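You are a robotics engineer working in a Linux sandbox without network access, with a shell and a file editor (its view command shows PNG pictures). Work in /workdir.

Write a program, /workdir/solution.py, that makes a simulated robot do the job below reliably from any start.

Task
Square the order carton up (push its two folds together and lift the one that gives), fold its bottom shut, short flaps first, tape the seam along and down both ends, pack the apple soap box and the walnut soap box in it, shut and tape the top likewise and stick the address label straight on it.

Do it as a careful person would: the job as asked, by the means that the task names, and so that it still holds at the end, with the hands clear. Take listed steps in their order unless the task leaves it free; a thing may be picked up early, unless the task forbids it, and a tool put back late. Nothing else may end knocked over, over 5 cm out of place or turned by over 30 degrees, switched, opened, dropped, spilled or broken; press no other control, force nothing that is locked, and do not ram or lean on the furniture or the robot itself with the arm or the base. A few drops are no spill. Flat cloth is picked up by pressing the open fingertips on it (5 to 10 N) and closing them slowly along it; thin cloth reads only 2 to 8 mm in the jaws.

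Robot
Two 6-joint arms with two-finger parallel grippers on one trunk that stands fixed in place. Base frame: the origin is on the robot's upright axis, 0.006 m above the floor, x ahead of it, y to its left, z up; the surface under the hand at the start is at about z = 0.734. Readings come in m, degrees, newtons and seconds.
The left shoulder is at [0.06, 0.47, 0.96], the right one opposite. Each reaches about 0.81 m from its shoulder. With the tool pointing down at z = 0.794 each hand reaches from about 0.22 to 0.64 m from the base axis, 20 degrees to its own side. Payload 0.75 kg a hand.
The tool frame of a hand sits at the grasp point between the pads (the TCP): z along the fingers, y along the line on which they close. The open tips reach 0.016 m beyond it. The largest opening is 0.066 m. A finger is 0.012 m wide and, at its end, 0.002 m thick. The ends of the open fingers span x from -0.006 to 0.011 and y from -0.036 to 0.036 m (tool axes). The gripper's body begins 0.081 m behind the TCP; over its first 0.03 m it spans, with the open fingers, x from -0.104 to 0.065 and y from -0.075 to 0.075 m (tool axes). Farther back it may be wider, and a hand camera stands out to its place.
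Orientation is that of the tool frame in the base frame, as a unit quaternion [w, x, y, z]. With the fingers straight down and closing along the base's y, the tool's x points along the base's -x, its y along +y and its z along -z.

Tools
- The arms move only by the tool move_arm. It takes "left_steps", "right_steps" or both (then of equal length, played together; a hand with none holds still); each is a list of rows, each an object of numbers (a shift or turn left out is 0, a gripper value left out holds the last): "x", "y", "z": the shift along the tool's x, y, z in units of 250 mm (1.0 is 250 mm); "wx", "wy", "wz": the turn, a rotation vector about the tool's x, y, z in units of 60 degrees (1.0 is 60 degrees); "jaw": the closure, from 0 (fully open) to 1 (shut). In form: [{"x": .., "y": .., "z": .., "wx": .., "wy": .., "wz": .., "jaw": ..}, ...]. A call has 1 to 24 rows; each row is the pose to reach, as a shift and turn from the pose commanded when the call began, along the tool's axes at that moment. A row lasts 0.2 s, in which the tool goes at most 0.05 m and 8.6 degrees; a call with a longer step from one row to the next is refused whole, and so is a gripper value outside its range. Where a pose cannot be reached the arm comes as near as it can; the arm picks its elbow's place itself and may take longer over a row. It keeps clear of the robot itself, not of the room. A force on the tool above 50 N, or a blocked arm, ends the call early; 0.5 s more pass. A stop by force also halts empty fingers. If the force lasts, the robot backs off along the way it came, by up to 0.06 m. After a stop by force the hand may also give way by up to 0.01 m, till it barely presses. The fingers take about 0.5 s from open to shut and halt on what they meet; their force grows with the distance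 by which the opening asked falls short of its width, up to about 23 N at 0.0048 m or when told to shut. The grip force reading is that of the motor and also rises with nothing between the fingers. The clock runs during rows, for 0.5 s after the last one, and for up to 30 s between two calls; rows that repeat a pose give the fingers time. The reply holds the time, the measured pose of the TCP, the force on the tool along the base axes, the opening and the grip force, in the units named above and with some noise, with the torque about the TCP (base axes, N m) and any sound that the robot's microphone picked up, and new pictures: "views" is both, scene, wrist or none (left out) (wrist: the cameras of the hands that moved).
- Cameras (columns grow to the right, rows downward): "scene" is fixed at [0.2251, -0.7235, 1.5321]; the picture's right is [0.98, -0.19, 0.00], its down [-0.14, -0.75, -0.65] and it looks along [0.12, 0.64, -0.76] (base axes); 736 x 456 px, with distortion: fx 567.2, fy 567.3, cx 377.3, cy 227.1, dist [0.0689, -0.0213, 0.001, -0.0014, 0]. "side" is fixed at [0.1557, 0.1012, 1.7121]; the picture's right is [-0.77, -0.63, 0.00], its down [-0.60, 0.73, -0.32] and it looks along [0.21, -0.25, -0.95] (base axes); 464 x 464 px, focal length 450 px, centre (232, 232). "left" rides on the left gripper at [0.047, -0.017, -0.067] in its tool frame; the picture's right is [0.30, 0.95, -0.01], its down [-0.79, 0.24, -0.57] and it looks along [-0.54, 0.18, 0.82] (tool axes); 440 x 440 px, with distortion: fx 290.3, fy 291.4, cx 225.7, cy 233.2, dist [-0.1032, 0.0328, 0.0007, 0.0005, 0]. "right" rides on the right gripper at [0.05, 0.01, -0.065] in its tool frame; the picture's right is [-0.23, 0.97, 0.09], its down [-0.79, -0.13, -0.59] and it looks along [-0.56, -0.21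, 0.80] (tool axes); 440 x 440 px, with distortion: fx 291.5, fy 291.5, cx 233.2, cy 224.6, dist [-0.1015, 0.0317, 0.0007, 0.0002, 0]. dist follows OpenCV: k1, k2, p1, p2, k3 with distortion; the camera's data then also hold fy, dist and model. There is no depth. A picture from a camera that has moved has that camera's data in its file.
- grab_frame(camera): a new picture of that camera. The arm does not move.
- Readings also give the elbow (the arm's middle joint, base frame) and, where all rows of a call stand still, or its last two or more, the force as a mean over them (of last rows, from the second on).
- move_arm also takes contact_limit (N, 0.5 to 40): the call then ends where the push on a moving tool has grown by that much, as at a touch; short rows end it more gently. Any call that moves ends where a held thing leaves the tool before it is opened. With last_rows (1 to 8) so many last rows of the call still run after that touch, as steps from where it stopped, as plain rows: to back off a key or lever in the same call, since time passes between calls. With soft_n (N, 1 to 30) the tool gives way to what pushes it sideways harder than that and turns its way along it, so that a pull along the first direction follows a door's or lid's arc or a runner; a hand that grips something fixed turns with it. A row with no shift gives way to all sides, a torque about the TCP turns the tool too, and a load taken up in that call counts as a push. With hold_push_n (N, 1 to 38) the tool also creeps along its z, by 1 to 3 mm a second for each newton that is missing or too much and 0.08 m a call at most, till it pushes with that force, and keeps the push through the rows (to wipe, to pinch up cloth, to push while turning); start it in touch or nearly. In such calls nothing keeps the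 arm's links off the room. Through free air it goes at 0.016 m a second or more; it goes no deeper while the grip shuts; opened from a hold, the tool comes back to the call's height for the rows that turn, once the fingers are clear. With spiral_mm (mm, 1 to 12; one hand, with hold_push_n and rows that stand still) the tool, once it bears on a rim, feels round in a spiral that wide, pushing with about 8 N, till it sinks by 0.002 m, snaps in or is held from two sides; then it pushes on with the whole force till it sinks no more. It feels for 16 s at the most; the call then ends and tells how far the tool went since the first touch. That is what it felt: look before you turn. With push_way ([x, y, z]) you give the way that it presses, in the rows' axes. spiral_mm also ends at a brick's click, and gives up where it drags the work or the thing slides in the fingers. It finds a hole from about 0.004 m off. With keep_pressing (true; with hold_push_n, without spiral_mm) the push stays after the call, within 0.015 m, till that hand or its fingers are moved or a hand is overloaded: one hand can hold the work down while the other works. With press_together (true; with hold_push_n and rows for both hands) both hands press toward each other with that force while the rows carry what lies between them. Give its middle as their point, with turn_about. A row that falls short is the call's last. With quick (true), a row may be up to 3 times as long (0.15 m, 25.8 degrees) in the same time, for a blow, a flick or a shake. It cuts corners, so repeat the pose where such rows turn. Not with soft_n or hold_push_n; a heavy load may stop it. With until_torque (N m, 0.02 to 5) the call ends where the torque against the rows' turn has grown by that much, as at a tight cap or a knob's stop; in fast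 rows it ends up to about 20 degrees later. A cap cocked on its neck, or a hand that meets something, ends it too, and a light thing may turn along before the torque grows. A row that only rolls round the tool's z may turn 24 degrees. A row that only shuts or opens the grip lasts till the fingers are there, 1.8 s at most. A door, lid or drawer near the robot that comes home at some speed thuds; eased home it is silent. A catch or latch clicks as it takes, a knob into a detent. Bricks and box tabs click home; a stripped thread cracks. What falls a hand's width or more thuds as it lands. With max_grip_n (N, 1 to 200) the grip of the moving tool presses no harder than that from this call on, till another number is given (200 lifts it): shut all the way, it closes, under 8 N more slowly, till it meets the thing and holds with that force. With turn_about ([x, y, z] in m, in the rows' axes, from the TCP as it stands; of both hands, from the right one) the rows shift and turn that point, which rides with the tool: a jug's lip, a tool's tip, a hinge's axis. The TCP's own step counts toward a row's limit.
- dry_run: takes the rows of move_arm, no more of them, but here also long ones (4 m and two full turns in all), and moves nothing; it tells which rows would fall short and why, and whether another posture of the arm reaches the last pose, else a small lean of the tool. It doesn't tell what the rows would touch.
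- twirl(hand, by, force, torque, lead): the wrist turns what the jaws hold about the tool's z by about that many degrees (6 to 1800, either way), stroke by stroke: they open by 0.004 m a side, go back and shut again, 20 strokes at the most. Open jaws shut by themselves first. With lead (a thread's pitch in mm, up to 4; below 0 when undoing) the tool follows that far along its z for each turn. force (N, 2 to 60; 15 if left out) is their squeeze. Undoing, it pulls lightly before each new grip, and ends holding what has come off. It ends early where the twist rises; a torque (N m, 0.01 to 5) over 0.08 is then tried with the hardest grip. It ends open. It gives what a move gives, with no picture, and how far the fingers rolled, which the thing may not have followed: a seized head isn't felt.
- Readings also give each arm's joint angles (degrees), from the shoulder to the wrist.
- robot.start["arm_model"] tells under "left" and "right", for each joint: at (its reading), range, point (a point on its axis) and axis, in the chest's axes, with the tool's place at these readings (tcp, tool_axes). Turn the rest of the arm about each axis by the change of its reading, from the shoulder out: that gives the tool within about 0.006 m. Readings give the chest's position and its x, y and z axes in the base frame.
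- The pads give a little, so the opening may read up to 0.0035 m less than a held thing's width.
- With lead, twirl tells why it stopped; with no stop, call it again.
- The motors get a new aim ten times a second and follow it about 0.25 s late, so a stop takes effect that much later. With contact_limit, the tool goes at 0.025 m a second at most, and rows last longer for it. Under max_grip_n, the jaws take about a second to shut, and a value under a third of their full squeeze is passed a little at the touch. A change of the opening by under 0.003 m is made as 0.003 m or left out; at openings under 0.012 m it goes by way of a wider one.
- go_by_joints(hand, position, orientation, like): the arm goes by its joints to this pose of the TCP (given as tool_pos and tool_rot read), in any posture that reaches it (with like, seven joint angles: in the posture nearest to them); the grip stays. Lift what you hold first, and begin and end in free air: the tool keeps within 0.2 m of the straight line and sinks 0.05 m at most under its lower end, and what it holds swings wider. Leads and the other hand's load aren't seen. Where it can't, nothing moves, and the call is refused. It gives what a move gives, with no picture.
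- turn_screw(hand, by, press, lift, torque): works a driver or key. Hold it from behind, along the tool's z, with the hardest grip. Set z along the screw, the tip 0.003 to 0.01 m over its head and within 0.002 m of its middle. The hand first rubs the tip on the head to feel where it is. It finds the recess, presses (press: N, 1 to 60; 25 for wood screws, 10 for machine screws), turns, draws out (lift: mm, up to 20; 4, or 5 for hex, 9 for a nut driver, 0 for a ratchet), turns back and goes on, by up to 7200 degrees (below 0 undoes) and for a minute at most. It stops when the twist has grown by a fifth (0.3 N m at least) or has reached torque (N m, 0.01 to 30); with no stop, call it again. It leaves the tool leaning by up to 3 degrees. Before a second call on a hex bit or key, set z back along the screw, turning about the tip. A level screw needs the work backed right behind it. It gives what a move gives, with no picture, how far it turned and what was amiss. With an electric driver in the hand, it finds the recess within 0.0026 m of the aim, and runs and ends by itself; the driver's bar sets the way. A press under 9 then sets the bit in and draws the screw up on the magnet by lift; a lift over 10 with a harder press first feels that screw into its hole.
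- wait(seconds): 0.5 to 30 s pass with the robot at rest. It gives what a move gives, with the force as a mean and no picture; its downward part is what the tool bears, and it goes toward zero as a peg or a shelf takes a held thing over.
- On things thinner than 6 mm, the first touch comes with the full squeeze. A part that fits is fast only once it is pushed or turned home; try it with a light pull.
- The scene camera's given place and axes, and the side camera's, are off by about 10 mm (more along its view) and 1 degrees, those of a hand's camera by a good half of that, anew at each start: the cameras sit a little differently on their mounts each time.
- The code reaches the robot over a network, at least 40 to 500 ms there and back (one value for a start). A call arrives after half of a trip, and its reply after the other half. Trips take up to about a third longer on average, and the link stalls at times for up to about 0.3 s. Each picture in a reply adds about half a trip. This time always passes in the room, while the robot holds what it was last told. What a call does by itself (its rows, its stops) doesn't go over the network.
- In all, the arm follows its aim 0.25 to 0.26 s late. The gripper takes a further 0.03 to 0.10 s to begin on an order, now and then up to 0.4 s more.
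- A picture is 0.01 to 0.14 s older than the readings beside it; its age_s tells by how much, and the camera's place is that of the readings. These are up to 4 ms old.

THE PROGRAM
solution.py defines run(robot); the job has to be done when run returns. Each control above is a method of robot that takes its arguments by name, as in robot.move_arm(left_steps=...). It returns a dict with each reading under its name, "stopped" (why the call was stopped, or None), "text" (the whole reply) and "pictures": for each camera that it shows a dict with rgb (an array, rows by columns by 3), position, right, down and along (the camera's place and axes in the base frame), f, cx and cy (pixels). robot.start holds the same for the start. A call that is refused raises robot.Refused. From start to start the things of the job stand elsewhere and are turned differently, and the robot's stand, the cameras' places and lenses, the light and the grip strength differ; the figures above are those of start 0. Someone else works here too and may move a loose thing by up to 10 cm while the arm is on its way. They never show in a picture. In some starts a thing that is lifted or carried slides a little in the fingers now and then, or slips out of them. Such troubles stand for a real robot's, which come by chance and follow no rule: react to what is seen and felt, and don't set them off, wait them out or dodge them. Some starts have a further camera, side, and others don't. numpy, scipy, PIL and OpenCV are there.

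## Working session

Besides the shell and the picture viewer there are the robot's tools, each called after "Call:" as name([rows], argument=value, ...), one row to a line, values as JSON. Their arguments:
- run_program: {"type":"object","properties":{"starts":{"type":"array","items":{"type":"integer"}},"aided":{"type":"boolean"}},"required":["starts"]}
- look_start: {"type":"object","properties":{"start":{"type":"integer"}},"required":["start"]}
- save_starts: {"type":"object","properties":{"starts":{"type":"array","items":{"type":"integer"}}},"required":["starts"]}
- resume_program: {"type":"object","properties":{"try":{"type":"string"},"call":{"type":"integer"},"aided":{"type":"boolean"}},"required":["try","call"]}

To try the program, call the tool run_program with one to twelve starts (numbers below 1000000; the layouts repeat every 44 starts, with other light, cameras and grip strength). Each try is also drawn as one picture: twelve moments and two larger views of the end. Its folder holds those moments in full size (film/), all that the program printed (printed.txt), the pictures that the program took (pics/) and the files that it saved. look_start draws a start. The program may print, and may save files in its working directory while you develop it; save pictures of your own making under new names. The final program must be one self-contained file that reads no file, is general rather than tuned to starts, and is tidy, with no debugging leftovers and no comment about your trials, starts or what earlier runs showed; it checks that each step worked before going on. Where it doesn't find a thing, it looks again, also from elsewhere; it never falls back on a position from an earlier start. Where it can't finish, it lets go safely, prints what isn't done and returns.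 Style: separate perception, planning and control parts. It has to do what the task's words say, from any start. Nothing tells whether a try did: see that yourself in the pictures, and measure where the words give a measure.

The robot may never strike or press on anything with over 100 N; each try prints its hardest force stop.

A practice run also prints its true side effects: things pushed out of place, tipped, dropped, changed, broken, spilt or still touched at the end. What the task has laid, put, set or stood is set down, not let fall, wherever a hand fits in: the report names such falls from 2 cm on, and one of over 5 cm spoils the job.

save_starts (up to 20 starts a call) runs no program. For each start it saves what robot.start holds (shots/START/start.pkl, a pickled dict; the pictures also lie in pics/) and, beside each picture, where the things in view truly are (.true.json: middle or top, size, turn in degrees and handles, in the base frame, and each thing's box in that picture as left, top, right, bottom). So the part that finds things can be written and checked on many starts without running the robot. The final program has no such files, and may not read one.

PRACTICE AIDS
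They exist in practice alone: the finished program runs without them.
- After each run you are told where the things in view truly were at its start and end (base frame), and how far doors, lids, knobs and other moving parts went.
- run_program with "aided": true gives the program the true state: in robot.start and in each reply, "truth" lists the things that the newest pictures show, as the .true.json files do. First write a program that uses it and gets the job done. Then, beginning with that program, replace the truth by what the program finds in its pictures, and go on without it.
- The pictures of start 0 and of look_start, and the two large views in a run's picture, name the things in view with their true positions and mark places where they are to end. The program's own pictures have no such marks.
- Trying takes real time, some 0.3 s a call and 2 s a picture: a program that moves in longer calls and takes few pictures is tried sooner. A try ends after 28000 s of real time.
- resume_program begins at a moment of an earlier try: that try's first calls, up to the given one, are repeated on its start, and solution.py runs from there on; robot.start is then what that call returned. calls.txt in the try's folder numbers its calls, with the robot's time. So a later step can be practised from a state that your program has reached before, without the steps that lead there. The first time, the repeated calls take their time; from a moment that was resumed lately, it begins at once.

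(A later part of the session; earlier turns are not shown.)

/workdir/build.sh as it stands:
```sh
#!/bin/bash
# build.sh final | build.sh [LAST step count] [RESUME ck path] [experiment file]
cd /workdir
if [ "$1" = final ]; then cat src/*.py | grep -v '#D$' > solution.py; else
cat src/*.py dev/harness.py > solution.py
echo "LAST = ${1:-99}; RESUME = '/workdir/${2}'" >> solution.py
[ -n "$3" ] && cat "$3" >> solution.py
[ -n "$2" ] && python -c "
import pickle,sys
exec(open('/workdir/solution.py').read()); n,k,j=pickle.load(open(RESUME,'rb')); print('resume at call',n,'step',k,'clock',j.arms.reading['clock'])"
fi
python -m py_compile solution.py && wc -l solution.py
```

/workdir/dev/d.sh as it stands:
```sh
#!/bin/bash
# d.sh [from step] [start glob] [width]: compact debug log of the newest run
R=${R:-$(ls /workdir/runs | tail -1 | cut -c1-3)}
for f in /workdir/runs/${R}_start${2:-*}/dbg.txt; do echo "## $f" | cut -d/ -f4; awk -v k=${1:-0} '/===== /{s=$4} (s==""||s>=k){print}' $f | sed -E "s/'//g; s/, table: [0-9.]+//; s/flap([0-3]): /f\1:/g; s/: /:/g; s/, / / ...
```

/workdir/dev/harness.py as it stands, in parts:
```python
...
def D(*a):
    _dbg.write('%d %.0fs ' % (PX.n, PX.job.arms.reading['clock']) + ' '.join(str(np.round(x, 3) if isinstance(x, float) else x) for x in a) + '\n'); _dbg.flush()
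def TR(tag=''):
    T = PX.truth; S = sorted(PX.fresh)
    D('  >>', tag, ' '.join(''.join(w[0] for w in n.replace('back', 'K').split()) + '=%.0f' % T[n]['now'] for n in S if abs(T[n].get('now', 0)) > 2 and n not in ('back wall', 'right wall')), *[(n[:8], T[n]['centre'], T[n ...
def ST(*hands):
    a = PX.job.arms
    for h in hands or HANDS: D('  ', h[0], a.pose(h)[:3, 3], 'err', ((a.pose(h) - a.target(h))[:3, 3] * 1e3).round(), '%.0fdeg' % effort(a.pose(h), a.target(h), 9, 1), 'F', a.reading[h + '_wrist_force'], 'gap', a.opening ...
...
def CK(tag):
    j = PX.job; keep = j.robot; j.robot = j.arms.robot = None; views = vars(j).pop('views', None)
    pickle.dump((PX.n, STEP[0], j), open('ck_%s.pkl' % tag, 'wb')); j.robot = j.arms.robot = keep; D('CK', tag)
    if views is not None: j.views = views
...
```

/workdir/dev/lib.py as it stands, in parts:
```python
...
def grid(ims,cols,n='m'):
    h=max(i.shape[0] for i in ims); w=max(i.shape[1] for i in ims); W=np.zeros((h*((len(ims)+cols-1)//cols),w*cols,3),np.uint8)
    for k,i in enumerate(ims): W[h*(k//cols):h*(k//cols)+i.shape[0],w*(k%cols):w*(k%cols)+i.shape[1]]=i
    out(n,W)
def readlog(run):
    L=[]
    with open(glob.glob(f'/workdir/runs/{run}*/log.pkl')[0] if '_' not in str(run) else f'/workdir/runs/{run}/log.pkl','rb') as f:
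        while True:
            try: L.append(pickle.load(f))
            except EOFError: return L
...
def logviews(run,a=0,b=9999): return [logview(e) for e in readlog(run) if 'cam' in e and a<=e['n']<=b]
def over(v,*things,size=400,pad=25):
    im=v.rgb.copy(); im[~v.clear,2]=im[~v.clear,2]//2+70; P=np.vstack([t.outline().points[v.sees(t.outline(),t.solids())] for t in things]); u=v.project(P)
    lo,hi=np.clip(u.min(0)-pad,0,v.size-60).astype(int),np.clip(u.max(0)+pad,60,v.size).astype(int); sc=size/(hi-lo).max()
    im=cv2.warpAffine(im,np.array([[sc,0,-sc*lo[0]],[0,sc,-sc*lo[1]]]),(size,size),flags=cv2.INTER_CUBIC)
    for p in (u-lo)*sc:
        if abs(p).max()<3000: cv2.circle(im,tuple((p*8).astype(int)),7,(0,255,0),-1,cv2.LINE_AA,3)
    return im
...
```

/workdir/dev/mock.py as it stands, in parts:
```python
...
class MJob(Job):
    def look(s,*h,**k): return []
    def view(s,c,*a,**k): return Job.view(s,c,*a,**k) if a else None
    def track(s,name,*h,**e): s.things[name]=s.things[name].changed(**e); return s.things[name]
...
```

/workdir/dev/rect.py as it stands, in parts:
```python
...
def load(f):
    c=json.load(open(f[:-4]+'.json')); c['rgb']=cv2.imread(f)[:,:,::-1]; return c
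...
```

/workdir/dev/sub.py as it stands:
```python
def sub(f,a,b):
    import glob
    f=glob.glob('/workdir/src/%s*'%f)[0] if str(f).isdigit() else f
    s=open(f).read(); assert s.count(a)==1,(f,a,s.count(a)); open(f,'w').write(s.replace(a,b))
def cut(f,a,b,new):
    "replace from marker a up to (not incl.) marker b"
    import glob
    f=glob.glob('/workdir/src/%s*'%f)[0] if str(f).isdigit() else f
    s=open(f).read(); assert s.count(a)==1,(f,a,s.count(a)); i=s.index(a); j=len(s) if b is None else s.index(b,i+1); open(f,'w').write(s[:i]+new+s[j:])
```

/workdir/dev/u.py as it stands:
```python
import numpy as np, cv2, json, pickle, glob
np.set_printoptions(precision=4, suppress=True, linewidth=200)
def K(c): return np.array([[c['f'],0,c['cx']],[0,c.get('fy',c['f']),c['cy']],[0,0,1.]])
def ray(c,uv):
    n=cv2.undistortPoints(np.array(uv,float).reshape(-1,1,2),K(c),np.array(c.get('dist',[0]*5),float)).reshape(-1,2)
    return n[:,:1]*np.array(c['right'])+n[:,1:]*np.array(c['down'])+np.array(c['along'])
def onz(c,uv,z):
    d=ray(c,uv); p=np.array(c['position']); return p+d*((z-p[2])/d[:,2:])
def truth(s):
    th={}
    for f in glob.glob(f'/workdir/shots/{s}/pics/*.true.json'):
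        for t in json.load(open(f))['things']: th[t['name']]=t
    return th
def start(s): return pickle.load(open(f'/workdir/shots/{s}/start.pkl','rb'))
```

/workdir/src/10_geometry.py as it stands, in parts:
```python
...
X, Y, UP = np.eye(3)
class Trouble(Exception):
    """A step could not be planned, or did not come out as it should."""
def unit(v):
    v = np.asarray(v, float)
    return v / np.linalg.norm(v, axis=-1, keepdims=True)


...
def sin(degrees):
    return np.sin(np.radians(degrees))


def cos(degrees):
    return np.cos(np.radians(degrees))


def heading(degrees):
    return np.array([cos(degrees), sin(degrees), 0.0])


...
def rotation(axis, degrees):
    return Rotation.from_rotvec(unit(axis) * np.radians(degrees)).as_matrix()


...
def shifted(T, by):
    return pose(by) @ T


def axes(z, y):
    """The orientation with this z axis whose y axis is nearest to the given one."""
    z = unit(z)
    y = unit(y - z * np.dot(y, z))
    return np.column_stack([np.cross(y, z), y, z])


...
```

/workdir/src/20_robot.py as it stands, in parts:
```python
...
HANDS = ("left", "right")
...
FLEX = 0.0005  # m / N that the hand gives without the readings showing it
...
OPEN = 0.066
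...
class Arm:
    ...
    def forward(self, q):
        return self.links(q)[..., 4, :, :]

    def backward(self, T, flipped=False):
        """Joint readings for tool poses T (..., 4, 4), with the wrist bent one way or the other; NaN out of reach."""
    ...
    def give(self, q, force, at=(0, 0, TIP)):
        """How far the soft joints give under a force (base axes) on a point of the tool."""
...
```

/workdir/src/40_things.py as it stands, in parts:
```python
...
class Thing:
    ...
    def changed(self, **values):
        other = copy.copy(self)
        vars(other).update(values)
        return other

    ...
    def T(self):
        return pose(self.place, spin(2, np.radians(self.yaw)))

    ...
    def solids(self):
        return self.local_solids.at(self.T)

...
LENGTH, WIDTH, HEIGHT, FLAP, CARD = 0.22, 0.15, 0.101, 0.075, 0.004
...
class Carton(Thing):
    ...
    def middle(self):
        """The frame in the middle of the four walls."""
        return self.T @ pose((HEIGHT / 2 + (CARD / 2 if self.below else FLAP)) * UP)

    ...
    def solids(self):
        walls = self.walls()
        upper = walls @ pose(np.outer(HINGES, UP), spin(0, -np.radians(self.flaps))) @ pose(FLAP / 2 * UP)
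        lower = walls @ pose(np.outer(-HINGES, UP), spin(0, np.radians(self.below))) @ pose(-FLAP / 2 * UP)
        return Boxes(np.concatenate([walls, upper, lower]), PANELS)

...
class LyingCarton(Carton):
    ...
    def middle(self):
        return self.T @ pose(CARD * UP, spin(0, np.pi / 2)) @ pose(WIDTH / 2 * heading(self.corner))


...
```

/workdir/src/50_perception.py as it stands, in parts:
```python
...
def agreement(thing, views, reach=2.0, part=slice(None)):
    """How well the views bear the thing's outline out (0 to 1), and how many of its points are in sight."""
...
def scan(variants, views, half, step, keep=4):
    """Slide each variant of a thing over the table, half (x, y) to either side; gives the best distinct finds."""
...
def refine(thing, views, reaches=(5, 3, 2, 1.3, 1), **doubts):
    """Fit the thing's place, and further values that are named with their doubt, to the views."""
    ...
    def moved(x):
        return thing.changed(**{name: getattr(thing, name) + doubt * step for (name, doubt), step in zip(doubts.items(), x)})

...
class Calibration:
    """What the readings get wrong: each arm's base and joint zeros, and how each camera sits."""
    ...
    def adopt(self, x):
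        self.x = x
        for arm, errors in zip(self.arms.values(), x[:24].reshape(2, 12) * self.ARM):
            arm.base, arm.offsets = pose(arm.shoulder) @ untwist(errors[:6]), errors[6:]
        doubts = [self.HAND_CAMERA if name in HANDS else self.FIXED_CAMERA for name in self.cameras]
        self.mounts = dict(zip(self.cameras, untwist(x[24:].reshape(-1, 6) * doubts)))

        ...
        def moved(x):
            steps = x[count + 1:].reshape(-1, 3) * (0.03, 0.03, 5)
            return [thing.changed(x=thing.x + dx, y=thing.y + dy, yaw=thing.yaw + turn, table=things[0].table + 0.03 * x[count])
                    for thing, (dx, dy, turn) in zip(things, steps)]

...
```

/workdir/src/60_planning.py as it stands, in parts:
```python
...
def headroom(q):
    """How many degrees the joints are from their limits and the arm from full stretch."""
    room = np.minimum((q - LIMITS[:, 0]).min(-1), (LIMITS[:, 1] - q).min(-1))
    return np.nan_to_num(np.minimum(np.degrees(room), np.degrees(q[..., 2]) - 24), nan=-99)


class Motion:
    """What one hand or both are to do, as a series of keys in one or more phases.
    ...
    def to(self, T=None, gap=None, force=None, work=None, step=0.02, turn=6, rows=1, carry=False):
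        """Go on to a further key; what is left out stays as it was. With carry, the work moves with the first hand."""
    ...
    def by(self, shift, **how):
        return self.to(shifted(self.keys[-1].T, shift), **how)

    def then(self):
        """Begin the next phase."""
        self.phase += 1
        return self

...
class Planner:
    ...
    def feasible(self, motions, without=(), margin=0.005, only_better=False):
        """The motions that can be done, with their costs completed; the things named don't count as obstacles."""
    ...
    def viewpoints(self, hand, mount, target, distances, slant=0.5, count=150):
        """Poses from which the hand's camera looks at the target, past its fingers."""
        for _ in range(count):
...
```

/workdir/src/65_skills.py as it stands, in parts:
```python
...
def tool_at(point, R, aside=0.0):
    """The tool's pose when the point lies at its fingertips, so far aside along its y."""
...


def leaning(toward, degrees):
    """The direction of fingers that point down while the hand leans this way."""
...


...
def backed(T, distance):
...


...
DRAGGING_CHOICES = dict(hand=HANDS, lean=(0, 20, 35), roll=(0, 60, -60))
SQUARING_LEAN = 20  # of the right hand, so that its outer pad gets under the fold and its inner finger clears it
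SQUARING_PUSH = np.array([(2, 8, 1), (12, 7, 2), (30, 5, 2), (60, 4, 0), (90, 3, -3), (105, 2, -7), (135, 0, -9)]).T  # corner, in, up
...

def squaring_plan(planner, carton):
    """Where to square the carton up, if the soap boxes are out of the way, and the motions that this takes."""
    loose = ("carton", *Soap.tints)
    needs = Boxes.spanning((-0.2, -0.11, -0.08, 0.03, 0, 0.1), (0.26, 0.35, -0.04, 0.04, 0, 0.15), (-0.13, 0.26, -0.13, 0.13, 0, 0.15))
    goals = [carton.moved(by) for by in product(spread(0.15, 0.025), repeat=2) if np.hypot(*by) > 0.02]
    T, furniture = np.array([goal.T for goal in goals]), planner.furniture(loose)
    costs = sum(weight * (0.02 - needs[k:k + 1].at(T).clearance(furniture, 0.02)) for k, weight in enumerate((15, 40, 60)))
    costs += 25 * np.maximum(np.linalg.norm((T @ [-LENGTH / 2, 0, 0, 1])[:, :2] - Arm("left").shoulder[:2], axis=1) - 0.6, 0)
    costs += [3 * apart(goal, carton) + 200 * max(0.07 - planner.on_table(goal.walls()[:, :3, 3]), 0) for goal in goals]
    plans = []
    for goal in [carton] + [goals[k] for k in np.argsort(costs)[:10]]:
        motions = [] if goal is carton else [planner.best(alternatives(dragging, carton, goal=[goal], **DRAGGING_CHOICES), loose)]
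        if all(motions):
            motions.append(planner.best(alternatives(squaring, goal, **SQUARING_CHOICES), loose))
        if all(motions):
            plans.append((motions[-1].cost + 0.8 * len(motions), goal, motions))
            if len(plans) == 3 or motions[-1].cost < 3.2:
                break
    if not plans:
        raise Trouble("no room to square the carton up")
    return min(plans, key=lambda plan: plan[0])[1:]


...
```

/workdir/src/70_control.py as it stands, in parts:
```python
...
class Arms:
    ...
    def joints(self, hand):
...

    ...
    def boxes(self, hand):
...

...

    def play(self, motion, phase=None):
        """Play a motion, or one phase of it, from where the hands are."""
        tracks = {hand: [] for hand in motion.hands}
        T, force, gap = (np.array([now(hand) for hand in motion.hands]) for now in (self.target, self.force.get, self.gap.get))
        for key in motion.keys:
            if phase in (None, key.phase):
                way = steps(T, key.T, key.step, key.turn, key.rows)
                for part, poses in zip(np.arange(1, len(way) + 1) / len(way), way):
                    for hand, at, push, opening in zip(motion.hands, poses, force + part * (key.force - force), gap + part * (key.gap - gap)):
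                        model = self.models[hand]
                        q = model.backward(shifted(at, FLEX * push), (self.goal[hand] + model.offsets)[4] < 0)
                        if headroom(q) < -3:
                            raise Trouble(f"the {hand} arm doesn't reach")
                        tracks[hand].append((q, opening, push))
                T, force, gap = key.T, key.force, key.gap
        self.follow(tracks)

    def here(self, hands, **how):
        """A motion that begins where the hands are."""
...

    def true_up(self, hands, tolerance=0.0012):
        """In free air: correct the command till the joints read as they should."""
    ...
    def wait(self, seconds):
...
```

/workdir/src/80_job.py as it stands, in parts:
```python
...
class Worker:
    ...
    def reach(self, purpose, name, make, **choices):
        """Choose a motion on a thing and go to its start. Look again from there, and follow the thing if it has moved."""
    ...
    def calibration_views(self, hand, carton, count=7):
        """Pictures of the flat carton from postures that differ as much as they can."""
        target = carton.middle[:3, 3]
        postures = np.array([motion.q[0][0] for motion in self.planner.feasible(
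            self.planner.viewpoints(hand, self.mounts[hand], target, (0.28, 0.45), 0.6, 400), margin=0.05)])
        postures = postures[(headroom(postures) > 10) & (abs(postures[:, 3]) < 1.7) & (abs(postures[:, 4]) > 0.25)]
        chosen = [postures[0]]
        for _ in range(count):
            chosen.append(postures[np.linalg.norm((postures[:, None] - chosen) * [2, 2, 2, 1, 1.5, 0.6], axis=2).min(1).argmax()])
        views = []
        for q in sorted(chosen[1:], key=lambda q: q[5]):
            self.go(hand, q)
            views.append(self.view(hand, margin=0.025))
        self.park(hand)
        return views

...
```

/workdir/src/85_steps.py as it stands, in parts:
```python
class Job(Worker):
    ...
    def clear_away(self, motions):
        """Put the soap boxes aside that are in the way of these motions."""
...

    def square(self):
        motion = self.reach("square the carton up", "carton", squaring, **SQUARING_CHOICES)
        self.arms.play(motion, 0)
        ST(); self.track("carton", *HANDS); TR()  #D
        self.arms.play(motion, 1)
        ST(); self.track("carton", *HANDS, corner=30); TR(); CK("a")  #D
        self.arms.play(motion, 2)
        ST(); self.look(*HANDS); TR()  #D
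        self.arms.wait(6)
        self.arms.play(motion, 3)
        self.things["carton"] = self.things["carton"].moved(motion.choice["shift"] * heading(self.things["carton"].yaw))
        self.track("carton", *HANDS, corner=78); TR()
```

View /workdir/start0/pics/000_scene.png

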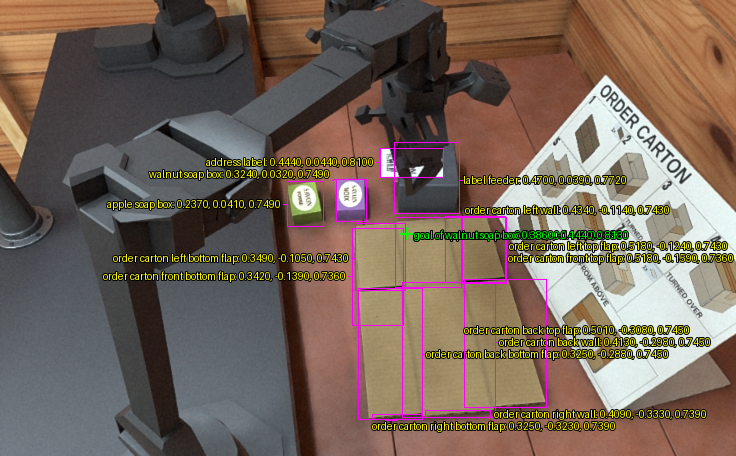

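```bash
cd /workdir/dev && cat > /tmp/e.py <<'EOF'
from sub import *
cut(80,"        target = carton.middle[:3, 3]\n","        chosen = [postures[0]]",'''        postures = np.zeros((0, 6))
        for farthest, slant in ((0.45, 0.6), (0.55, 0.8), (0.62, 0.9), (0.7, 0.9)):
            if len(postures) < 30:
                poses = self.planner.viewpoints(hand, self.mounts[hand], carton.middle[:3, 3], (farthest - 0.17, farthest), slant, 400)
                q = np.reshape([motion.q[0][0] for motion in self.planner.feasible(poses, margin=0.05)], (-1, 6))
                postures = np.vstack([postures, q[(headroom(q) > 10) & (abs(q[:, 3]) < 1.7) & (abs(q[:, 4]) > 0.25)]])
''')
cut(65,"SQUARING_LEAN = 20","def squaring_plan",'''SQUARING_LEAN = 20  # of the right hand, so that its outer pad meets the fold and its inner finger clears it
SQUARING_PUSH = np.array([(2, 16, 1), (10, 16, 2), (20, 8, 2), (30, 5.5, 2), (60, 4, 0), (90, 3, -3), (105, 2, -7), (135, 0, -9)]).T  # corner, in, up


def squaring(carton, along, shift, lean, swing, roll, until, raised=0.0):
    """The left fingertips stop the one fold while a pad of the right hand pushes the other toward it and lifts it.

    A first, short stroke pushes on the cut edge of the upper wall, where the flat carton gives. A stroke past upright
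    takes the fold from lower down; then the left hand gives way and the right presses the walls over, so that they
    spring back to about square. On the way the carton shifts to the right.
    Phases: down beside the folds; push and lift a little; on to the end; off.
    """
    u, v = carton.T[:3, :2].T
    out, short = rotation(UP, swing) @ -u, until < 90
    R = axes(leaning(u, SQUARING_LEAN), -u)

    def key(corner, clear=0.0, above=0.0, pushing=True):
        now = carton.moved(u * (np.interp(corner, (65, 90), (0, shift)) - 0.005 * (not clear))).changed(corner=corner)
        foot = now.place + along * v + above * UP
        fold = foot + (LENGTH / 2 + WIDTH * cos(corner) + clear) * u + (CARD + WIDTH * sin(corner)) * UP
        under = np.interp(corner, (40, 80), (0.012, OPEN * sin(SQUARING_LEAN) - CARD * (1 + cos(corner))))
        slope = cos(max(corner, 90 - SQUARING_LEAN)) / sin(max(corner, 90 - SQUARING_LEAN))
        offset = (0.0011 + raised) * UP if short else CARD * (sin(corner) * u - cos(corner) * UP) - under * (UP + slope * u)
        held = min(corner, until)
        height = np.interp(held, (60, 80, 105), (0, 0.025, 0.045))
        stop = foot + (height * cos(held) / sin(held) - LENGTH / 2 - 0.004 - clear / 2) * u + (height + 0.001) * UP
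        left = tool_at(stop, axes(leaning(out, max(lean, held - 47)), roll * out))
        push, lift = (np.interp(corner, SQUARING_PUSH[0], row) for row in SQUARING_PUSH[1:])
        forces = np.array([push * u - UP * np.interp(corner, (50, 65), (6, 0)), lift * UP - push * u]) * (pushing and not clear)
        if corner > until:
            left, forces[0] = shifted(backed(left, 0.05), 0.13 * UP * (corner > until + 1)), 0
        return dict(T=[left, tool_at(fold + offset, R, -OPEN / 2)], force=forces, work=now.solids())

    motion = Motion(HANDS, gap=(0, OPEN), **key(carton.corner, 0.012, 0.05),
                    cost=10 * abs(along) + 8 * shift + 0.02 * (lean - 30) + 0.015 * abs(swing) + 0.05 * (105 - until) * (not short))
    motion.to(**key(carton.corner, 0.012), step=0.01).to(force=[-6 * UP, 0 * UP], rows=2).then()
    motion.to(**key(carton.corner), rows=10 if short else 5).to(rows=2)
    for corner in (5, 10, 20, 30, 40):
        motion.to(**key(max(corner, carton.corner)), step=0.005)
    motion.then()
    for corner in (50, until) if short else (*np.linspace(max(50, carton.corner), until, 6), until + 0.5, until + 1.5, 120, 137):
        motion.to(**key(corner), step=0.02 if until < corner < 120 else 0.008)
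    motion.then()
    if short:
        return motion.to(**key(40, pushing=False), step=0.008).to(**key(22, pushing=False), step=0.008).to(**key(22, 0.012, 0.06))
    for corner in (120, 100, 85):
        motion.to(**dict(key(corner), T=[motion.keys[-1].T[0], key(corner)["T"][1]], force=[0 * UP, -5 * UP * (corner > 90)]), step=0.012)
    return motion.by([0 * u, 0.02 * u + 0.008 * UP], step=0.008).by([0 * u, 0.02 * u + 0.06 * UP])


SQUARING_CHOICES = dict(along=(0, -0.03, 0.03), shift=(0, 0.04, 0.08), lean=(30, 45), swing=(0, 25), roll=(1, -1), until=(105, 95))


''')
sub(70,'''    def play(self, motion, phase=None):
        """Play a motion, or one phase of it, from where the hands are."""''','''    def play(self, motion, *phases, back=False):
        """Play a motion, or some phases of it, from where the hands are."""''')
sub(70,'''        for key in motion.keys:
            if phase in (None, key.phase):''','''        for key in motion.keys[::-1 if back else 1]:
            if key.phase in phases or not phases:''')
cut(85,"    def square(self):",None,'''    def square(self):
        raised = 0.0
        for _ in range(7):
            carton = self.things["carton"]
            if carton.corner > 66:
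                return
            flat = carton.corner < 14
            choices = dict(SQUARING_CHOICES, shift=[0], until=[60], raised=[raised]) if flat else SQUARING_CHOICES
            motion = self.reach("square the carton up", "carton", squaring, **choices)
            self.arms.play(motion, 0)
            self.arms.true_up(["right"], 0.0008)
            ST()  #D
            self.arms.play(motion, 1)
            ST(); self.look(*HANDS); TR()  #D
            wider = np.subtract(*(np.linalg.norm((T("left") - T("right"))[:3, 3]) for T in (self.arms.pose, self.arms.target)))
            D("wider", wider)  #D
            if flat and abs(wider) > 0.013:
                raised += 0.002 * np.sign(wider)
                self.arms.play(motion, 1, 0, back=True)
                self.track("carton", *HANDS)
                continue
            self.arms.play(motion, 2)
            self.arms.wait(2 if flat else 6)
            ST(); self.look(*HANDS); TR()  #D
            self.arms.play(motion, 3)
            self.things["carton"] = self.things["carton"].moved(motion.choice["shift"] * heading(carton.yaw))
            self.track("carton", *HANDS, corner=28 if flat else 78)
            TR(); CK("sq%d" % _)  #D
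        raise Trouble("the carton doesn't stay open")
''')
EOF
python /tmp/e.py 2>&1 || PYTHONPATH=. python /tmp/e.py
cat > mock_more.py <<'EOF'
EOF
time G='goal|square' python mock.py 0 2 3 12 7 19 2>&1 | cut -c1-250
```

```text
Traceback (most recent call last):
  File "/tmp/e.py", line 1, in <module>
    from sub import *
ModuleNotFoundError: No module named 'sub'
 3 9s cpu1 goal [ 0.4  -0.08  0.74] [2.51]
12 45s cpu5 goal [ 0.39 -0.15  0.73] [0.53 2.46] | goal [ 0.39 -0.15  0.73] [2.46]
 7 42s cpu5 goal [ 0.38 -0.15  0.75] [0.29 2.43] | goal [ 0.38 -0.15  0.75] [2.43]
19 8s cpu5 goal [ 0.42 -0.12  0.73] [3.48] | TROUBLE no way to move the walnut soap
real	0m9.673s
user	0m15.896s
sys	0m0.118s
```

```bash
cd /workdir/dev && cat > /workdir/dev/e.sh <<'EOF'
#!/bin/bash
cd /workdir/dev && python -c "from sub import *; import sys; exec(sys.stdin.read())"
EOF
chmod +x e.sh; G='square' python mock.py 2 3 3 12 7 2>&1 | cut -c1-250; cd ..; ./build.sh 3
```

```text
 3 179s cpu2 square the carton up [0, 0, 30, 0, -1, 60, 0.0] 1.26 | square the carton up [0, 0, 30, 0, -1, 60, (-0.002)] 0.57 | square the carton up [0, 0, 30, 0, -1, 60, (-0.004)] 0.57 | square the carton up [0, 0, 30, 0, -1, 60, (-0.006)] 0.57 | sq
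12 215s cpu2 square the carton up [0, 0, 30, 0, 1, 60, 0.0] 1.04 | square the carton up [0, 0, 30, 0, 1, 60, (-0.002)] 0.4 | square the carton up [0, 0, 30, 0, 1, 60, (-0.004)] 0.4 | square the carton up [0, 0, 30, 0, 1, 60, (-0.006)] 0.4 | square th
 7 224s cpu2 square the carton up [0, 0, 30, 0, 1, 60, 0.0] 1.26 | square the carton up [0, 0, 30, 0, 1, 60, (-0.002)] 0.68 | square the carton up [0, 0, 30, 0, 1, 60, (-0.004)] 0.68 | square the carton up [0, 0, 30, 0, 1, 60, (-0.006)] 0.68 | square
1699 solution.py
```

Call:
run_program(starts=[3,12], aided=true)

```text
start 3: the program ran to its end; ended at 128 s after 68 calls; force stops 1, the hardest at 50 N; side effects: none; picture: runs/044_start3/film.png
truly, at the start (base frame, m): order carton middle [0.403, -0.085, 0.739], turned -82.0 degrees; apple soap box middle [0.366, 0.352, 0.752], turned -157.0 degrees; order carton inside top [0.359, -0.091, 0.816], turned -82.0 degrees; walnut soap box middle [0.364, 0.217, 0.752], turned 119.0 degrees; address label middle [0.533, 0.14, 0.813], turned -75.0 degrees; order carton left bottom flap middle [0.314, -0.062, 0.746], turned to 0.0 degrees (shut 90.0, open 0.0); order carton left wall middle [0.398, -0.05, 0.746], turned to 2.0 degrees (shut 90.0, open 0.0); order carton front bottom flap middle [0.316, -0.098, 0.739], turned to 0.0 degrees (shut 90.0, open 0.0); order carton left top flap middle [0.482, -0.038, 0.746], turned to 0.0 degrees (shut 90.0, open 0.0); order carton front top flap middle [0.491, -0.072, 0.739], turned to 0.0 degrees (shut 90.0, open 0.0); order carton back bottom flap middle [0.337, -0.246, 0.748], turned to 0.0 degrees (shut 90.0, open 0.0); order carton back wall middle [0.425, -0.233, 0.748], turned to 178.0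 degrees (shut 90.0, open 0.0); label feeder middle [0.558, 0.146, 0.775], turned -75.0 degrees; order carton right bottom flap middle [0.346, -0.28, 0.742], turned to -0.0 degrees (shut 90.0, open 0.0); order carton right wall middle [0.43, -0.268, 0.742], turned to 2.0 degrees (shut 90.0, open 0.0); order carton back top flap middle [0.513, -0.22, 0.748], turned to 0.0 degrees (shut 90.0, open 0.0)
truly, at the end (base frame, m): order carton middle [0.407, -0.097, 0.739], turned -82.0 degrees; apple soap box middle [0.366, 0.352, 0.752], turned -157.0 degrees; order carton inside top [0.363, -0.103, 0.816], turned -82.0 degrees; walnut soap box middle [0.364, 0.217, 0.752], turned 119.0 degrees; address label middle [0.533, 0.14, 0.813], turned -75.0 degrees; order carton back wall middle [0.427, -0.245, 0.748], turned to 178.0 degrees (shut 90.0, open 0.0); order carton right bottom flap middle [0.348, -0.291, 0.742], turned to -0.0 degrees (shut 90.0, open 0.0); order carton right top flap middle [0.516, -0.269, 0.742], turned to -0.0 degrees (shut 90.0, open 0.0); order carton back bottom flap middle [0.339, -0.257, 0.748], turned to 0.0 degrees (shut 90.0, open 0.0); order carton left wall middle [0.403, -0.062, 0.746], turned to 2.0 degrees (shut 90.0, open 0.0); order carton back top flap middle [0.515, -0.233, 0.748], turned to 0.0 degrees (shut 90.0, open 0.0); order carton left bottom flap middle [0.319, -0.073, 0.746], turned to 0.0 degrees (shut 90.0, open 0.0); order carton left top flap middle [0.487, -0.051, 0.746], turned to 0.0 degrees (shut 90.0, open 0.0); order carton front bottom flap middle [0.319, -0.109, 0.739], turned to -0.0 degrees (shut 90.0, open 0.0); order carton front top flap middle [0.495, -0.085, 0.739], turned to -0.0 degrees (shut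 90.0, open 0.0); label feeder middle [0.558, 0.146, 0.775], turned -75.0 degrees
truly, parts that move: order carton left bottom flap turns from 90 (shut) to 0 (open) degrees: 0 at the start, 0 to 0 on the way, 0 at the end; order carton left wall turns from 90 (shut) to 0 (open) degrees: 2 at the start, 2 to 2 on the way, 2 at the end; order carton front bottom flap turns from 90 (shut) to 0 (open) degrees: 0 at the start, 0 to 0 on the way, -0 at the end; order carton left top flap turns from 90 (shut) to 0 (open) degrees: 0 at the start, 0 to 0 on the way, 0 at the end; order carton front top flap turns from 90 (shut) to 0 (open) degrees: 0 at the start, 0 to 0 on the way, -0 at the end; order carton back bottom flap turns from 90 (shut) to 0 (open) degrees: 0 at the start, 0 to 0 on the way, 0 at the end; order carton back wall turns from 90 (shut) to 0 (open) degrees: 178 at the start, 178 to 178 on the way, 178 at the end; order carton right bottom flap turns from 90 (shut) to 0 (open) degrees: -0 at the start, -0 to -0 on the way, -0 at the end
FAILED in step 2 Trouble('stopped in row 7 (left hand): the force on the tool passed its limit at 50 N (the readings are from after the stop); the commanded pose is no
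clock 128 calls 68 cpu 16

start 12: the program ran to its end; ended at 159 s after 79 calls; force stops 0; side effects: order box back is still touched; picture: runs/044_start12/film.png
truly, at the start (base frame, m): order carton middle [0.419, -0.273, 0.732], turned -76.0 degrees; apple soap box middle [0.407, 0.004, 0.745], turned 90.0 degrees; order carton inside top [0.376, -0.283, 0.808], turned -76.0 degrees; walnut soap box middle [0.506, 0.127, 0.745], turned -142.0 degrees; address label middle [0.602, 0.031, 0.805], turned -81.0 degrees; order carton left wall middle [0.411, -0.238, 0.738], turned to 2.0 degrees (shut 90.0, open 0.0); order carton left bottom flap middle [0.328, -0.259, 0.738], turned to 0.0 degrees (shut 90.0, open 0.0); order carton front bottom flap middle [0.333, -0.294, 0.732], turned to 0.0 degrees (shut 90.0, open 0.0); order carton left top flap middle [0.493, -0.218, 0.738], turned to 0.0 degrees (shut 90.0, open 0.0); order carton front top flap middle [0.505, -0.251, 0.732], turned to 0.0 degrees (shut 90.0, open 0.0); order carton back wall middle [0.455, -0.418, 0.741], turned to 178.0 degrees (shut 90.0, open 0.0); order carton back bottom flap middle [0.369, -0.439, 0.741], turned to 0.0 degrees (shut 90.0, open 0.0); order carton back top flap middle [0.541, -0.397, 0.741], turned to 0.0 degrees (shut 90.0, open 0.0); red tape gun middle [0.433, -0.607, 0.759], turned -27.0 degrees; carton leaflet middle [0.744, -0.47, 0.863], turned -88.0 degrees; label feeder middle [0.628, 0.035, 0.767], turned -81.0 degrees
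truly, at the end (base frame, m): order carton middle [0.42, -0.272, 0.732], turned -76.0 degrees; apple soap box middle [0.381, 0.246, 0.745], turned 90.0 degrees; order carton inside top [0.376, -0.282, 0.808], turned -76.0 degrees; walnut soap box middle [0.506, 0.127, 0.745], turned -142.0 degrees; address label middle [0.602, 0.031, 0.805], turned -81.0 degrees; order carton back wall middle [0.456, -0.417, 0.741], turned to 178.0 degrees (shut 90.0, open 0.0); order carton back bottom flap middle [0.369, -0.439, 0.741], turned to 0.0 degrees (shut 90.0, open 0.0); order carton back top flap middle [0.542, -0.396, 0.741], turned to 0.0 degrees (shut 90.0, open 0.0); order carton front bottom flap middle [0.334, -0.293, 0.732], turned to 0.0 degrees (shut 90.0, open 0.0); order carton left wall middle [0.411, -0.238, 0.738], turned to 2.0 degrees (shut 90.0, open 0.0); order carton front top flap middle [0.506, -0.251, 0.732], turned to 0.0 degrees (shut 90.0, open 0.0); order carton left bottom flap middle [0.329, -0.258, 0.738], turned to 0.0 degrees (shut 90.0, open 0.0); order carton left top flap middle [0.494, -0.217, 0.738], turned to 0.0 degrees (shut 90.0, open 0.0); red tape gun middle [0.433, -0.607, 0.759], turned -27.0 degrees; carton leaflet middle [0.744, -0.47, 0.863], turned -88.0 degrees; label feeder middle [0.628, 0.035, 0.767], turned -81.0 degrees
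truly, parts that move: order carton left wall turns from 90 (shut) to 0 (open) degrees: 2 at the start, 2 to 2 on the way, 2 at the end; order carton left bottom flap turns from 90 (shut) to 0 (open) degrees: 0 at the start, 0 to 0 on the way, 0 at the end; order carton front bottom flap turns from 90 (shut) to 0 (open) degrees: 0 at the start, 0 to 0 on the way, 0 at the end; order carton left top flap turns from 90 (shut) to 0 (open) degrees: 0 at the start, 0 to 0 on the way, 0 at the end; order carton front top flap turns from 90 (shut) to 0 (open) degrees: 0 at the start, 0 to 0 on the way, 0 at the end; order carton back wall turns from 90 (shut) to 0 (open) degrees: 178 at the start, 178 to 178 on the way, 178 at the end; order carton back bottom flap turns from 90 (shut) to 0 (open) degrees: 0 at the start, 0 to 0 on the way, 0 at the end; order carton back top flap turns from 90 (shut) to 0 (open) degrees: 0 at the start, 0 to 0 on the way, 0 at the end
FAILED in step 1 Trouble('stopped in row 21 (right hand): the arm was blocked (hand on something outside); the commanded pose is now the measured one')
clock 159 calls 79 cpu 18
```

```bash
cd /workdir && dev/d.sh 2 3; dev/d.sh 0 12 200; cat > dev/calls.py <<'EOF'
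from lib import *
run,a,b=sys.argv[1],int(sys.argv[2]),int(sys.argv[3]); x=None
for e in readlog(run):
    if 'cam' in e: cal=Calibration(e['cams']); cal.adopt(e['cal']); x=1
    elif a<=e['n']<=b and x:
        r=e['read']; print(e['n'],'%.0f'%r['clock'],*[(h[0],cal.arms[h].forward(np.radians(np.delete(r[h+'_joint angles'],2)))[:3,3].round(3).tolist(),r[h+'_wrist_force'],r[h+'_finger_gap']) for h in e['hands'] or HANDS],(r['stopped'] or '')[:60])
EOF
cd dev; python calls.py 044_start3 58 70;  python calls.py 044_start12 70 80
```

```text
044_start3
52 98s ===== 2 square the carton up
52 98s square the carton up {along:0 shift:0 lean:30 swing:0 roll:-1 until:60 raised:.0} 1.328
59 117s see carton {x:.401 y:-.083 yaw:-81.5} agr [(.85 137) (.92 198) (.62 39) (.81 46)] res .97 err [-2. 2. 2.] .5
67 126s l [.38 .046 .754] err [-2. 3. 2.] 0deg F [-11.0 13.5 22.7] gap .0
67 126s r [ .44 -.326 .776] err [2. . 3.] 1deg F [4.6 .5 -2.9] gap .066
68 126s ! stopped in row 7 (left hand):the force on the tool passed its limit at 50 N (the readings are from after the stop); the commanded pose is now the measured one 
68 128s Traceback (most recent call last):
 File "solution.py" line 1694 in run
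 STEP[0] = k; D(===== k words); step(); STEP[0] = k + 1; CK(str(k + 1))
 ~~~~^^
 File "solution.py" line 1595 in square
 self.arms.play(motion 1)
 ~~~~~~~~~~~~~~^^^^^^^^^^^
 File "solution.py" line 1349 in play
 self.follow(tracks)
 ~~~~~~~~~~~^^^^^^^^
 File "solution.py" line 1302 in follow
 rows = rows[self.send(hands rows[:24] **options):]
 ~~~~~~~~~^^^^^^^^^^^^^^^^^^^^^^^^^^^^^
 File "solution.py" line 1320 in send
 raise (Slipped if "left the tool" in stopped else Trouble)(stopped)
sol.Trouble:stopped in row 7 (left hand):the force on the tool passed its limit at 50 N (the readings are from after the stop); the commanded pose is now the measured one

044_start12
0 0s ===== 0 find the things
44 89s see carton {x:.418 y:-.283 yaw:-76.4} agr [(.93 144) (.87 270) (.87 218) (.78 228) (.79 297) (.87 251) (.78 296) (.89 300) (.84 197) (.83 139) (.85 176) (.78 125) (.83 187) (.85 189) (.91 171) 
56 110s see leaflet {x:.75 y:-.485 yaw:-85.1} agr [(.59 120) (.47 120) (.0 0) (.49 15) (.7 57)] res .63
56 110s see feeder {x:.628 y:.026 yaw:-80.6} agr [(.66 177) (.46 154) (.26 54) (.76 51) (.0 0)] res .92 err [-. -9. -1.] .4
56 110s see gun {x:.43 y:-.614 yaw:-27.4} agr [(.58 159) (.72 159) (.0 0) (.0 0) (.67 127)] res .79 err [-3. -7. -2.] -.4
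56 110s see apple {x:.409 y:-.004 yaw:89.1} agr [(.54 96) (.59 96) (.0 0) (.65 91) (.0 0)] res .85 err [ 2. -8. -2.] -.9
56 110s see walnut {x:.508 y:.118 yaw:36.8} agr [(.58 96) (.4 74) (.22 80) (.64 96) (.0 0)] res .68 err [ 2. -9. -2.] -1.2
56 110s edge [ .999 .26 -.052 . ]
56 110s CK 1
56 110s ===== 1 make room
56 110s goal [ .39 -.154 .726] [np.float64(.6285670210638431) np.float64(2.249912130192731)]
56 110s move the apple soap {hand:left side:-1 lean:20 tilt:0 height:.025} 1.707
60 125s see apple {x:.406 y:-.0 yaw:88.3} agr [(.64 75) (.66 52) (.4 36)] res .70 err [-1. -4. -4.] -1.7
65 134s grip .054
66 139s l [.382 .241 .748] err [2. 1. 1.] 0deg F [-.6 1.2 2.0] gap .054
71 142s see apple {x:.381 y:.242 yaw:89.4 cost:.5} agr [(.65 80) (.54 61) (.5 39)] res .71 err [-. -4. -4.] -.6
73 148s slide the carton {hand:right lean:0 roll:0} .629
77 152s see carton {x:.412 y:-.28 yaw:-76.6} agr [(.78 183) (.76 215) (.93 16)] res .98 err [-7. -7. -4.] -.6
79 154s ! stopped in row 21 (right hand):the arm was blocked (hand on something outside); the commanded pose is now the measured one 
79 159s Traceback (most recent call last):
 File "solution.py" line 1694 in run
 STEP[0] = k; D(===== k words); step(); STEP[0] = k + 1; CK(str(k + 1))
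 ~~~~^^
 File "solution.py" line 1579 in make_room
 self.arms.play(motion)
 ~~~~~~~~~~~~~~^^^^^^^^
 File "solution.py" line 1349 in play
 self.follow(tracks)
 ~~~~~~~~~~~^^^^^^^^
 File "solution.py" line 1302 in follow
 rows = rows[self.send(hands rows[:24] **options):]
 ~~~~~~~~~^^^^^^^^^^^^^^^^^^^^^^^^^^^^^
 File "solution.py" line 1320 in send
 raise (Slipped if "left the tool" in stopped else Trouble)(stopped)
sol.Trouble:stopped in row 21 (right hand):the arm was blocked (hand on something outside); the commanded pose is now the measured one

60 119 ('l', [0.383, 0.043, 0.799], [4.9, -4.5, -2.6], 0.0) ('r', [0.44, -0.326, 0.825], [-5.8, -1.8, 0.7], 0.066) 
61 120 ('l', [0.381, 0.042, 0.805], [5.9, -5.9, -3.2], 0.0) ('r', [0.439, -0.327, 0.824], [6.8, 1.0, -3.3], 0.066) 
62 121 ('l', [0.382, 0.041, 0.805], [-3.7, 4.6, 1.8], 0.0) ('r', [0.436, -0.326, 0.823], [8.3, 0.8, -3.4], 0.066) 
63 122 ('l', [0.382, 0.043, 0.802], [0.8, -0.6, 2.0], 0.0) ('r', [0.435, -0.326, 0.824], [-0.8, -0.1, -4.1], 0.066) 
64 124 ('l', [0.38, 0.046, 0.751], [-11.6, 14.1, 23.9], 0.0) ('r', [0.438, -0.326, 0.775], [2.0, 0.4, 3.3], 0.066) 
65 125 ('r', [0.436, -0.327, 0.774], [-3.8, -0.7, 2.3], 0.066) 
66 126 ('r', [0.435, -0.326, 0.772], [-6.1, -1.2, 1.1], 0.066) 
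67 126 ('r', [0.44, -0.326, 0.776], [4.6, 0.5, -2.9], 0.066) 
68 128 ('l', [0.38, 0.042, 0.754], [1.2, -2.4, -0.2], 0.0) ('r', [0.429, -0.29, 0.78], [0.7, -0.4, -0.6], 0.066) stopped in row 7 (left hand): the force on the tool passed i
72 148 ('l', [0.245, 0.468, 0.999], [3.5, -1.2, 2.5], 0.0658) 
73 148 ('l', [0.245, 0.468, 0.999], [1.9, 0.0, 2.5], 0.0658) ('r', [0.219, -0.554, 1.002], [2.1, -0.1, 2.5], 0.0659) 
74 152 ('r', [0.438, -0.377, 0.811], [-5.2, -2.1, 1.0], 0.0659) 
78 154 ('r', [0.435, -0.377, 0.811], [6.5, 1.7, -1.8], 0.0659) 
79 159 ('r', [0.436, -0.375, 0.754], [3.1, -0.3, 2.9], 0.0657) stopped in row 21 (right hand): the arm was blocked (hand on
```

```bash
cd /workdir && dev/e.sh <<'EOF'
sub(20,"FLEX = 0.0005  # m / N that the hand gives without the readings showing it","FLEX = 0.15  # the joints give by so much more than their readings show")
sub(70,"self.goal = {hand: self.joints(hand) for hand in HANDS}  # the joint readings that it should bring about","self.goal = {hand: self.joints(hand) for hand in HANDS}  # the posture that it should bring about")
cut(70,"    def pose(self, hand):","    def boxes(",'''    def posture(self, hand):
        """The joint readings, less what the joints give unseen under load."""
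        return self.joints(hand) - FLEX * self.models[hand].give(self.joints(hand), self.force[hand])

    def pose(self, hand):
        """Where the tool truly is."""
        return self.models[hand].forward(self.posture(hand))

    def target(self, hand):
        """Where the tool is meant to be."""
        return self.models[hand].forward(self.goal[hand])

''')
sub(70,"so that the joints read q while","so that the arm takes the posture q while")
sub(70,"q + model.give(q, force) -","q + (1 + FLEX) * model.give(q, force) -")
sub(70,"a track of (joint readings, opening","a track of (posture, opening")
sub(70,"model.backward(shifted(at, FLEX * push), ","model.backward(at, ")
sub(70,"off, sense = self.joints(hand) - self.goal[hand]","off, sense = self.posture(hand) - self.goal[hand]")
sub(50,'''    return max((refine(thing, views, **doubts) for thing in scan(variants, views, half, step, keep)),''','''    """The best fit, starting from what a scan finds and from the middle variant."""
    return max((refine(thing, views, **doubts) for thing in [variants[len(variants) // 2], *scan(variants, views, half, step, keep)]),''')
sub(65,"(50, 65), (6, 0)","(50, 65), (4, 0)")
sub(65,"force=[-6 * UP, 0 * UP]","force=[-3 * UP, 0 * UP]")
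sub(65,"heading(carton.yaw) + 0.012 * UP","heading(carton.yaw) + 0.014 * UP")
sub(65,"to(force=-8 * UP, rows=3)","to(force=-4 * UP, rows=3)")
sub(65,"force=4 * unit(way) - 8 * UP","force=4 * unit(way) - 4 * UP")
EOF
cat > /tmp/x.py <<'EOF'
def experiment(job):
    goal, motions = squaring_plan(job.planner, job.things["carton"])
    job.clear_away(motions); CK('x')
    motion = job.reach("slide the carton", "carton", dragging, goal=[goal], **DRAGGING_CHOICES)
    a = job.arms; h, = motion.hands
    a.play(motion, 0); ST(h)
    way = unit(goal.place - job.things['carton'].place)
    for k in range(8):
        a.play(a.here(h).by(way * 0.01, step=0.005)); ST(h); job.view('scene'); TR()
EOF
./build.sh 1 runs/044_start12/ck_1.pkl /tmp/x.py
```

```text
resume at call 56 step 1 clock 110.4
1713 solution.py
```

Call:
resume_program(try="044_start12", call=56, aided=true)

```text
start 12: the program ran to its end; ended at 168 s after 43 calls; force stops 0; side effects: order box back is still touched; picture: runs/045_start12/film.png
truly, at the start (base frame, m): order carton middle [0.419, -0.273, 0.732], turned -76.0 degrees; apple soap box middle [0.407, 0.004, 0.745], turned 90.0 degrees; order carton inside top [0.376, -0.283, 0.808], turned -76.0 degrees; walnut soap box middle [0.506, 0.127, 0.745], turned -142.0 degrees; address label middle [0.602, 0.031, 0.805], turned -81.0 degrees; order carton left wall middle [0.411, -0.238, 0.738], turned to 2.0 degrees (shut 90.0, open 0.0); order carton left bottom flap middle [0.328, -0.259, 0.738], turned to 0.0 degrees (shut 90.0, open 0.0); order carton front bottom flap middle [0.333, -0.294, 0.732], turned to 0.0 degrees (shut 90.0, open 0.0); order carton left top flap middle [0.493, -0.218, 0.738], turned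 to 0.0 degrees (shut 90.0, open 0.0); order carton front top flap middle [0.505, -0.251, 0.732], turned to 0.0 degrees (shut 90.0, open 0.0); order carton back wall middle [0.455, -0.418, 0.741], turned to 178.0 degrees (shut 90.0, open 0.0); order carton back bottom flap middle [0.369, -0.439, 0.741], turned to 0.0 degrees (shut 90.0, open 0.0); order carton back top flap middle [0.541, -0.397, 0.741], turned to 0.0 degrees (shut 90.0, open 0.0); red tape gun middle [0.433, -0.607, 0.759], turned -27.0 degrees; carton leaflet middle [0.744, -0.47, 0.863], turned -88.0 degrees; label feeder middle [0.628, 0.035, 0.767], turned -81.0 degrees
truly, at the end (base frame, m): order carton middle [0.419, -0.27, 0.732], turned -76.0 degrees; apple soap box middle [0.378, 0.245, 0.745], turned 92.0 degrees; order carton inside top [0.376, -0.281, 0.808], turned -76.0 degrees; walnut soap box middle [0.506, 0.127, 0.745], turned -142.0 degrees; address label middle [0.602, 0.031, 0.805], turned -81.0 degrees; order carton left wall middle [0.411, -0.236, 0.738], turned to 2.0 degrees (shut 90.0, open 0.0); order carton front bottom flap middle [0.333, -0.292, 0.732], turned to 0.0 degrees (shut 90.0, open 0.0); order carton front top flap middle [0.505, -0.249, 0.732], turned to 0.0 degrees (shut 90.0, open 0.0); order carton left bottom flap middle [0.328, -0.257, 0.738], turned to 0.0 degrees (shut 90.0, open 0.0); order carton left top flap middle [0.493, -0.216, 0.738], turned to 0.0 degrees (shut 90.0, open 0.0); order carton back wall middle [0.455, -0.416, 0.741], turned to 178.0 degrees (shut 90.0, open 0.0); order carton back bottom flap middle [0.369, -0.437, 0.741], turned to 0.0 degrees (shut 90.0, open 0.0); order carton back top flap middle [0.541, -0.395, 0.741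], turned to 0.0 degrees (shut 90.0, open 0.0); red tape gun middle [0.433, -0.607, 0.759], turned -27.0 degrees; carton leaflet middle [0.744, -0.47, 0.863], turned -88.0 degrees; label feeder middle [0.628, 0.035, 0.767], turned -81.0 degrees
truly, parts that move: order carton left wall turns from 90 (shut) to 0 (open) degrees: 2 at the start, 2 to 2 on the way, 2 at the end; order carton left bottom flap turns from 90 (shut) to 0 (open) degrees: 0 at the start, 0 to 0 on the way, 0 at the end; order carton front bottom flap turns from 90 (shut) to 0 (open) degrees: 0 at the start, 0 to 0 on the way, 0 at the end; order carton left top flap turns from 90 (shut) to 0 (open) degrees: 0 at the start, 0 to 0 on the way, 0 at the end; order carton front top flap turns from 90 (shut) to 0 (open) degrees: 0 at the start, 0 to 0 on the way, 0 at the end; order carton back wall turns from 90 (shut) to 0 (open) degrees: 178 at the start, 178 to 178 on the way, 178 at the end; order carton back bottom flap turns from 90 (shut) to 0 (open) degrees: 0 at the start, 0 to 0 on the way, 0 at the end; order carton back top flap turns from 90 (shut) to 0 (open) degrees: 0 at the start, 0 to 0 on the way, 0 at the end
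clock 168 calls 99 cpu 5
```

```bash
cd /workdir && dev/d.sh 0 '*' 170 | tail -24
```

```text
60 117s see apple {x:.407 y:-.0 yaw:86.4} agr [(.63 76) (.62 48) (.54 36)] res .74 err [-. -4. -4.] -3.6
66 128s grip .054
67 133s l [.379 .24 .748] err [-1. -. 1.] 0deg F [-.3 1.3 2.8] gap .054
72 136s see apple {x:.378 y:.238 yaw:91.5 cost:.5} agr [(.7 82) (.78 62) (.3 42)] res .75 err [ . -7. -4.] -.5
74 142s CK x
74 142s slide the carton {hand:right lean:0 roll:0} .628
78 145s see carton {x:.412 y:-.28 yaw:-76.6} agr [(.81 183) (.74 207) (.89 18)] res .98 err [-7. -7. -4.] -.6
83 154s r [ .434 -.376 .754] err [-2. 1. -1.] 0deg F [2.1 -.1 7.4] gap .066
84 155s r [ .433 -.376 .754] err [-. -9. -1.] 0deg F [-4.2 -5.4 9.4] gap .065
85 155s >> (order ca [.419 -.273 .732] -76.0 0)
86 157s r [ .433 -.372 .755] err [ 1. -15. -.] 1deg F [-5.2 -8.3 9.1] gap .064
87 157s >> (order ca [.419 -.272 .732] -76.0 0)
88 159s r [ .432 -.367 .754] err [ 2. -19. -.] 2deg F [-3.5 -9.2 10.6] gap .064
89 159s >> (order ca [.419 -.272 .732] -76.0 0)
90 161s r [ .43 -.351 .755] err [ 2. -13. .] 1deg F [-4.3 -7.0 6.1] gap .065
91 161s >> (order ca [.419 -.271 .732] -76.0 0)
92 162s r [ .428 -.345 .754] err [ 2. -17. -.] 1deg F [-6.9 -10.4 10.0] gap .064
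93 162s >> (order ca [.419 -.271 .732] -76.0 0)
94 164s r [ .427 -.332 .754] err [ 2. -14. -1.] 1deg F [-2.8 -5.6 5.8] gap .065
95 164s >> (order ca [.419 -.271 .732] -76.0 0)
96 166s r [ .424 -.32 .753] err [ 1. -12. -1.] 1deg F [-5.2 -6.7 6.2] gap .066
97 166s >> (order ca [.419 -.271 .732] -76.0 0)
98 168s r [ .423 -.311 .754] err [ 1. -12. -1.] 1deg F [-3.5 -6.5 4.9] gap .066
99 168s >> (order ca [.419 -.271 .732] -76.0 0)
```

```bash
cd /workdir/dev && cat > /tmp/t.py <<'EOF'
from lib import *
V=logviews('045_start12',75,78); c=V[0].things['carton']; print(vars(c))
for n,t in V[0].things.items(): print(n,t.place,t.yaw)
print(V[0].cal.x.round(1))
V0=logviews('044_start12',45,46); print(V0[0].cal.x.round(1))
for dx in (-.006,-.003,0,.003,.006): print(dx,[round(agreement(c.moved((dx,0)),[v])[0],2) for v in V])
grid([over(v,c,size=520) for v in V[:2]],2)
EOF
PYTHONPATH=. python /tmp/t.py
```

```text
Traceback (most recent call last):
  File "/tmp/t.py", line 1, in <module>
    from lib import *
  File "/workdir/dev/lib.py", line 4, in <module>
    from u import truth,start
  File "/workdir/dev/u.py", line 1, in <module>
    import numpy as np, cv2, json, pickle, glob
ModuleNotFoundError: No module named 'cv2'
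```

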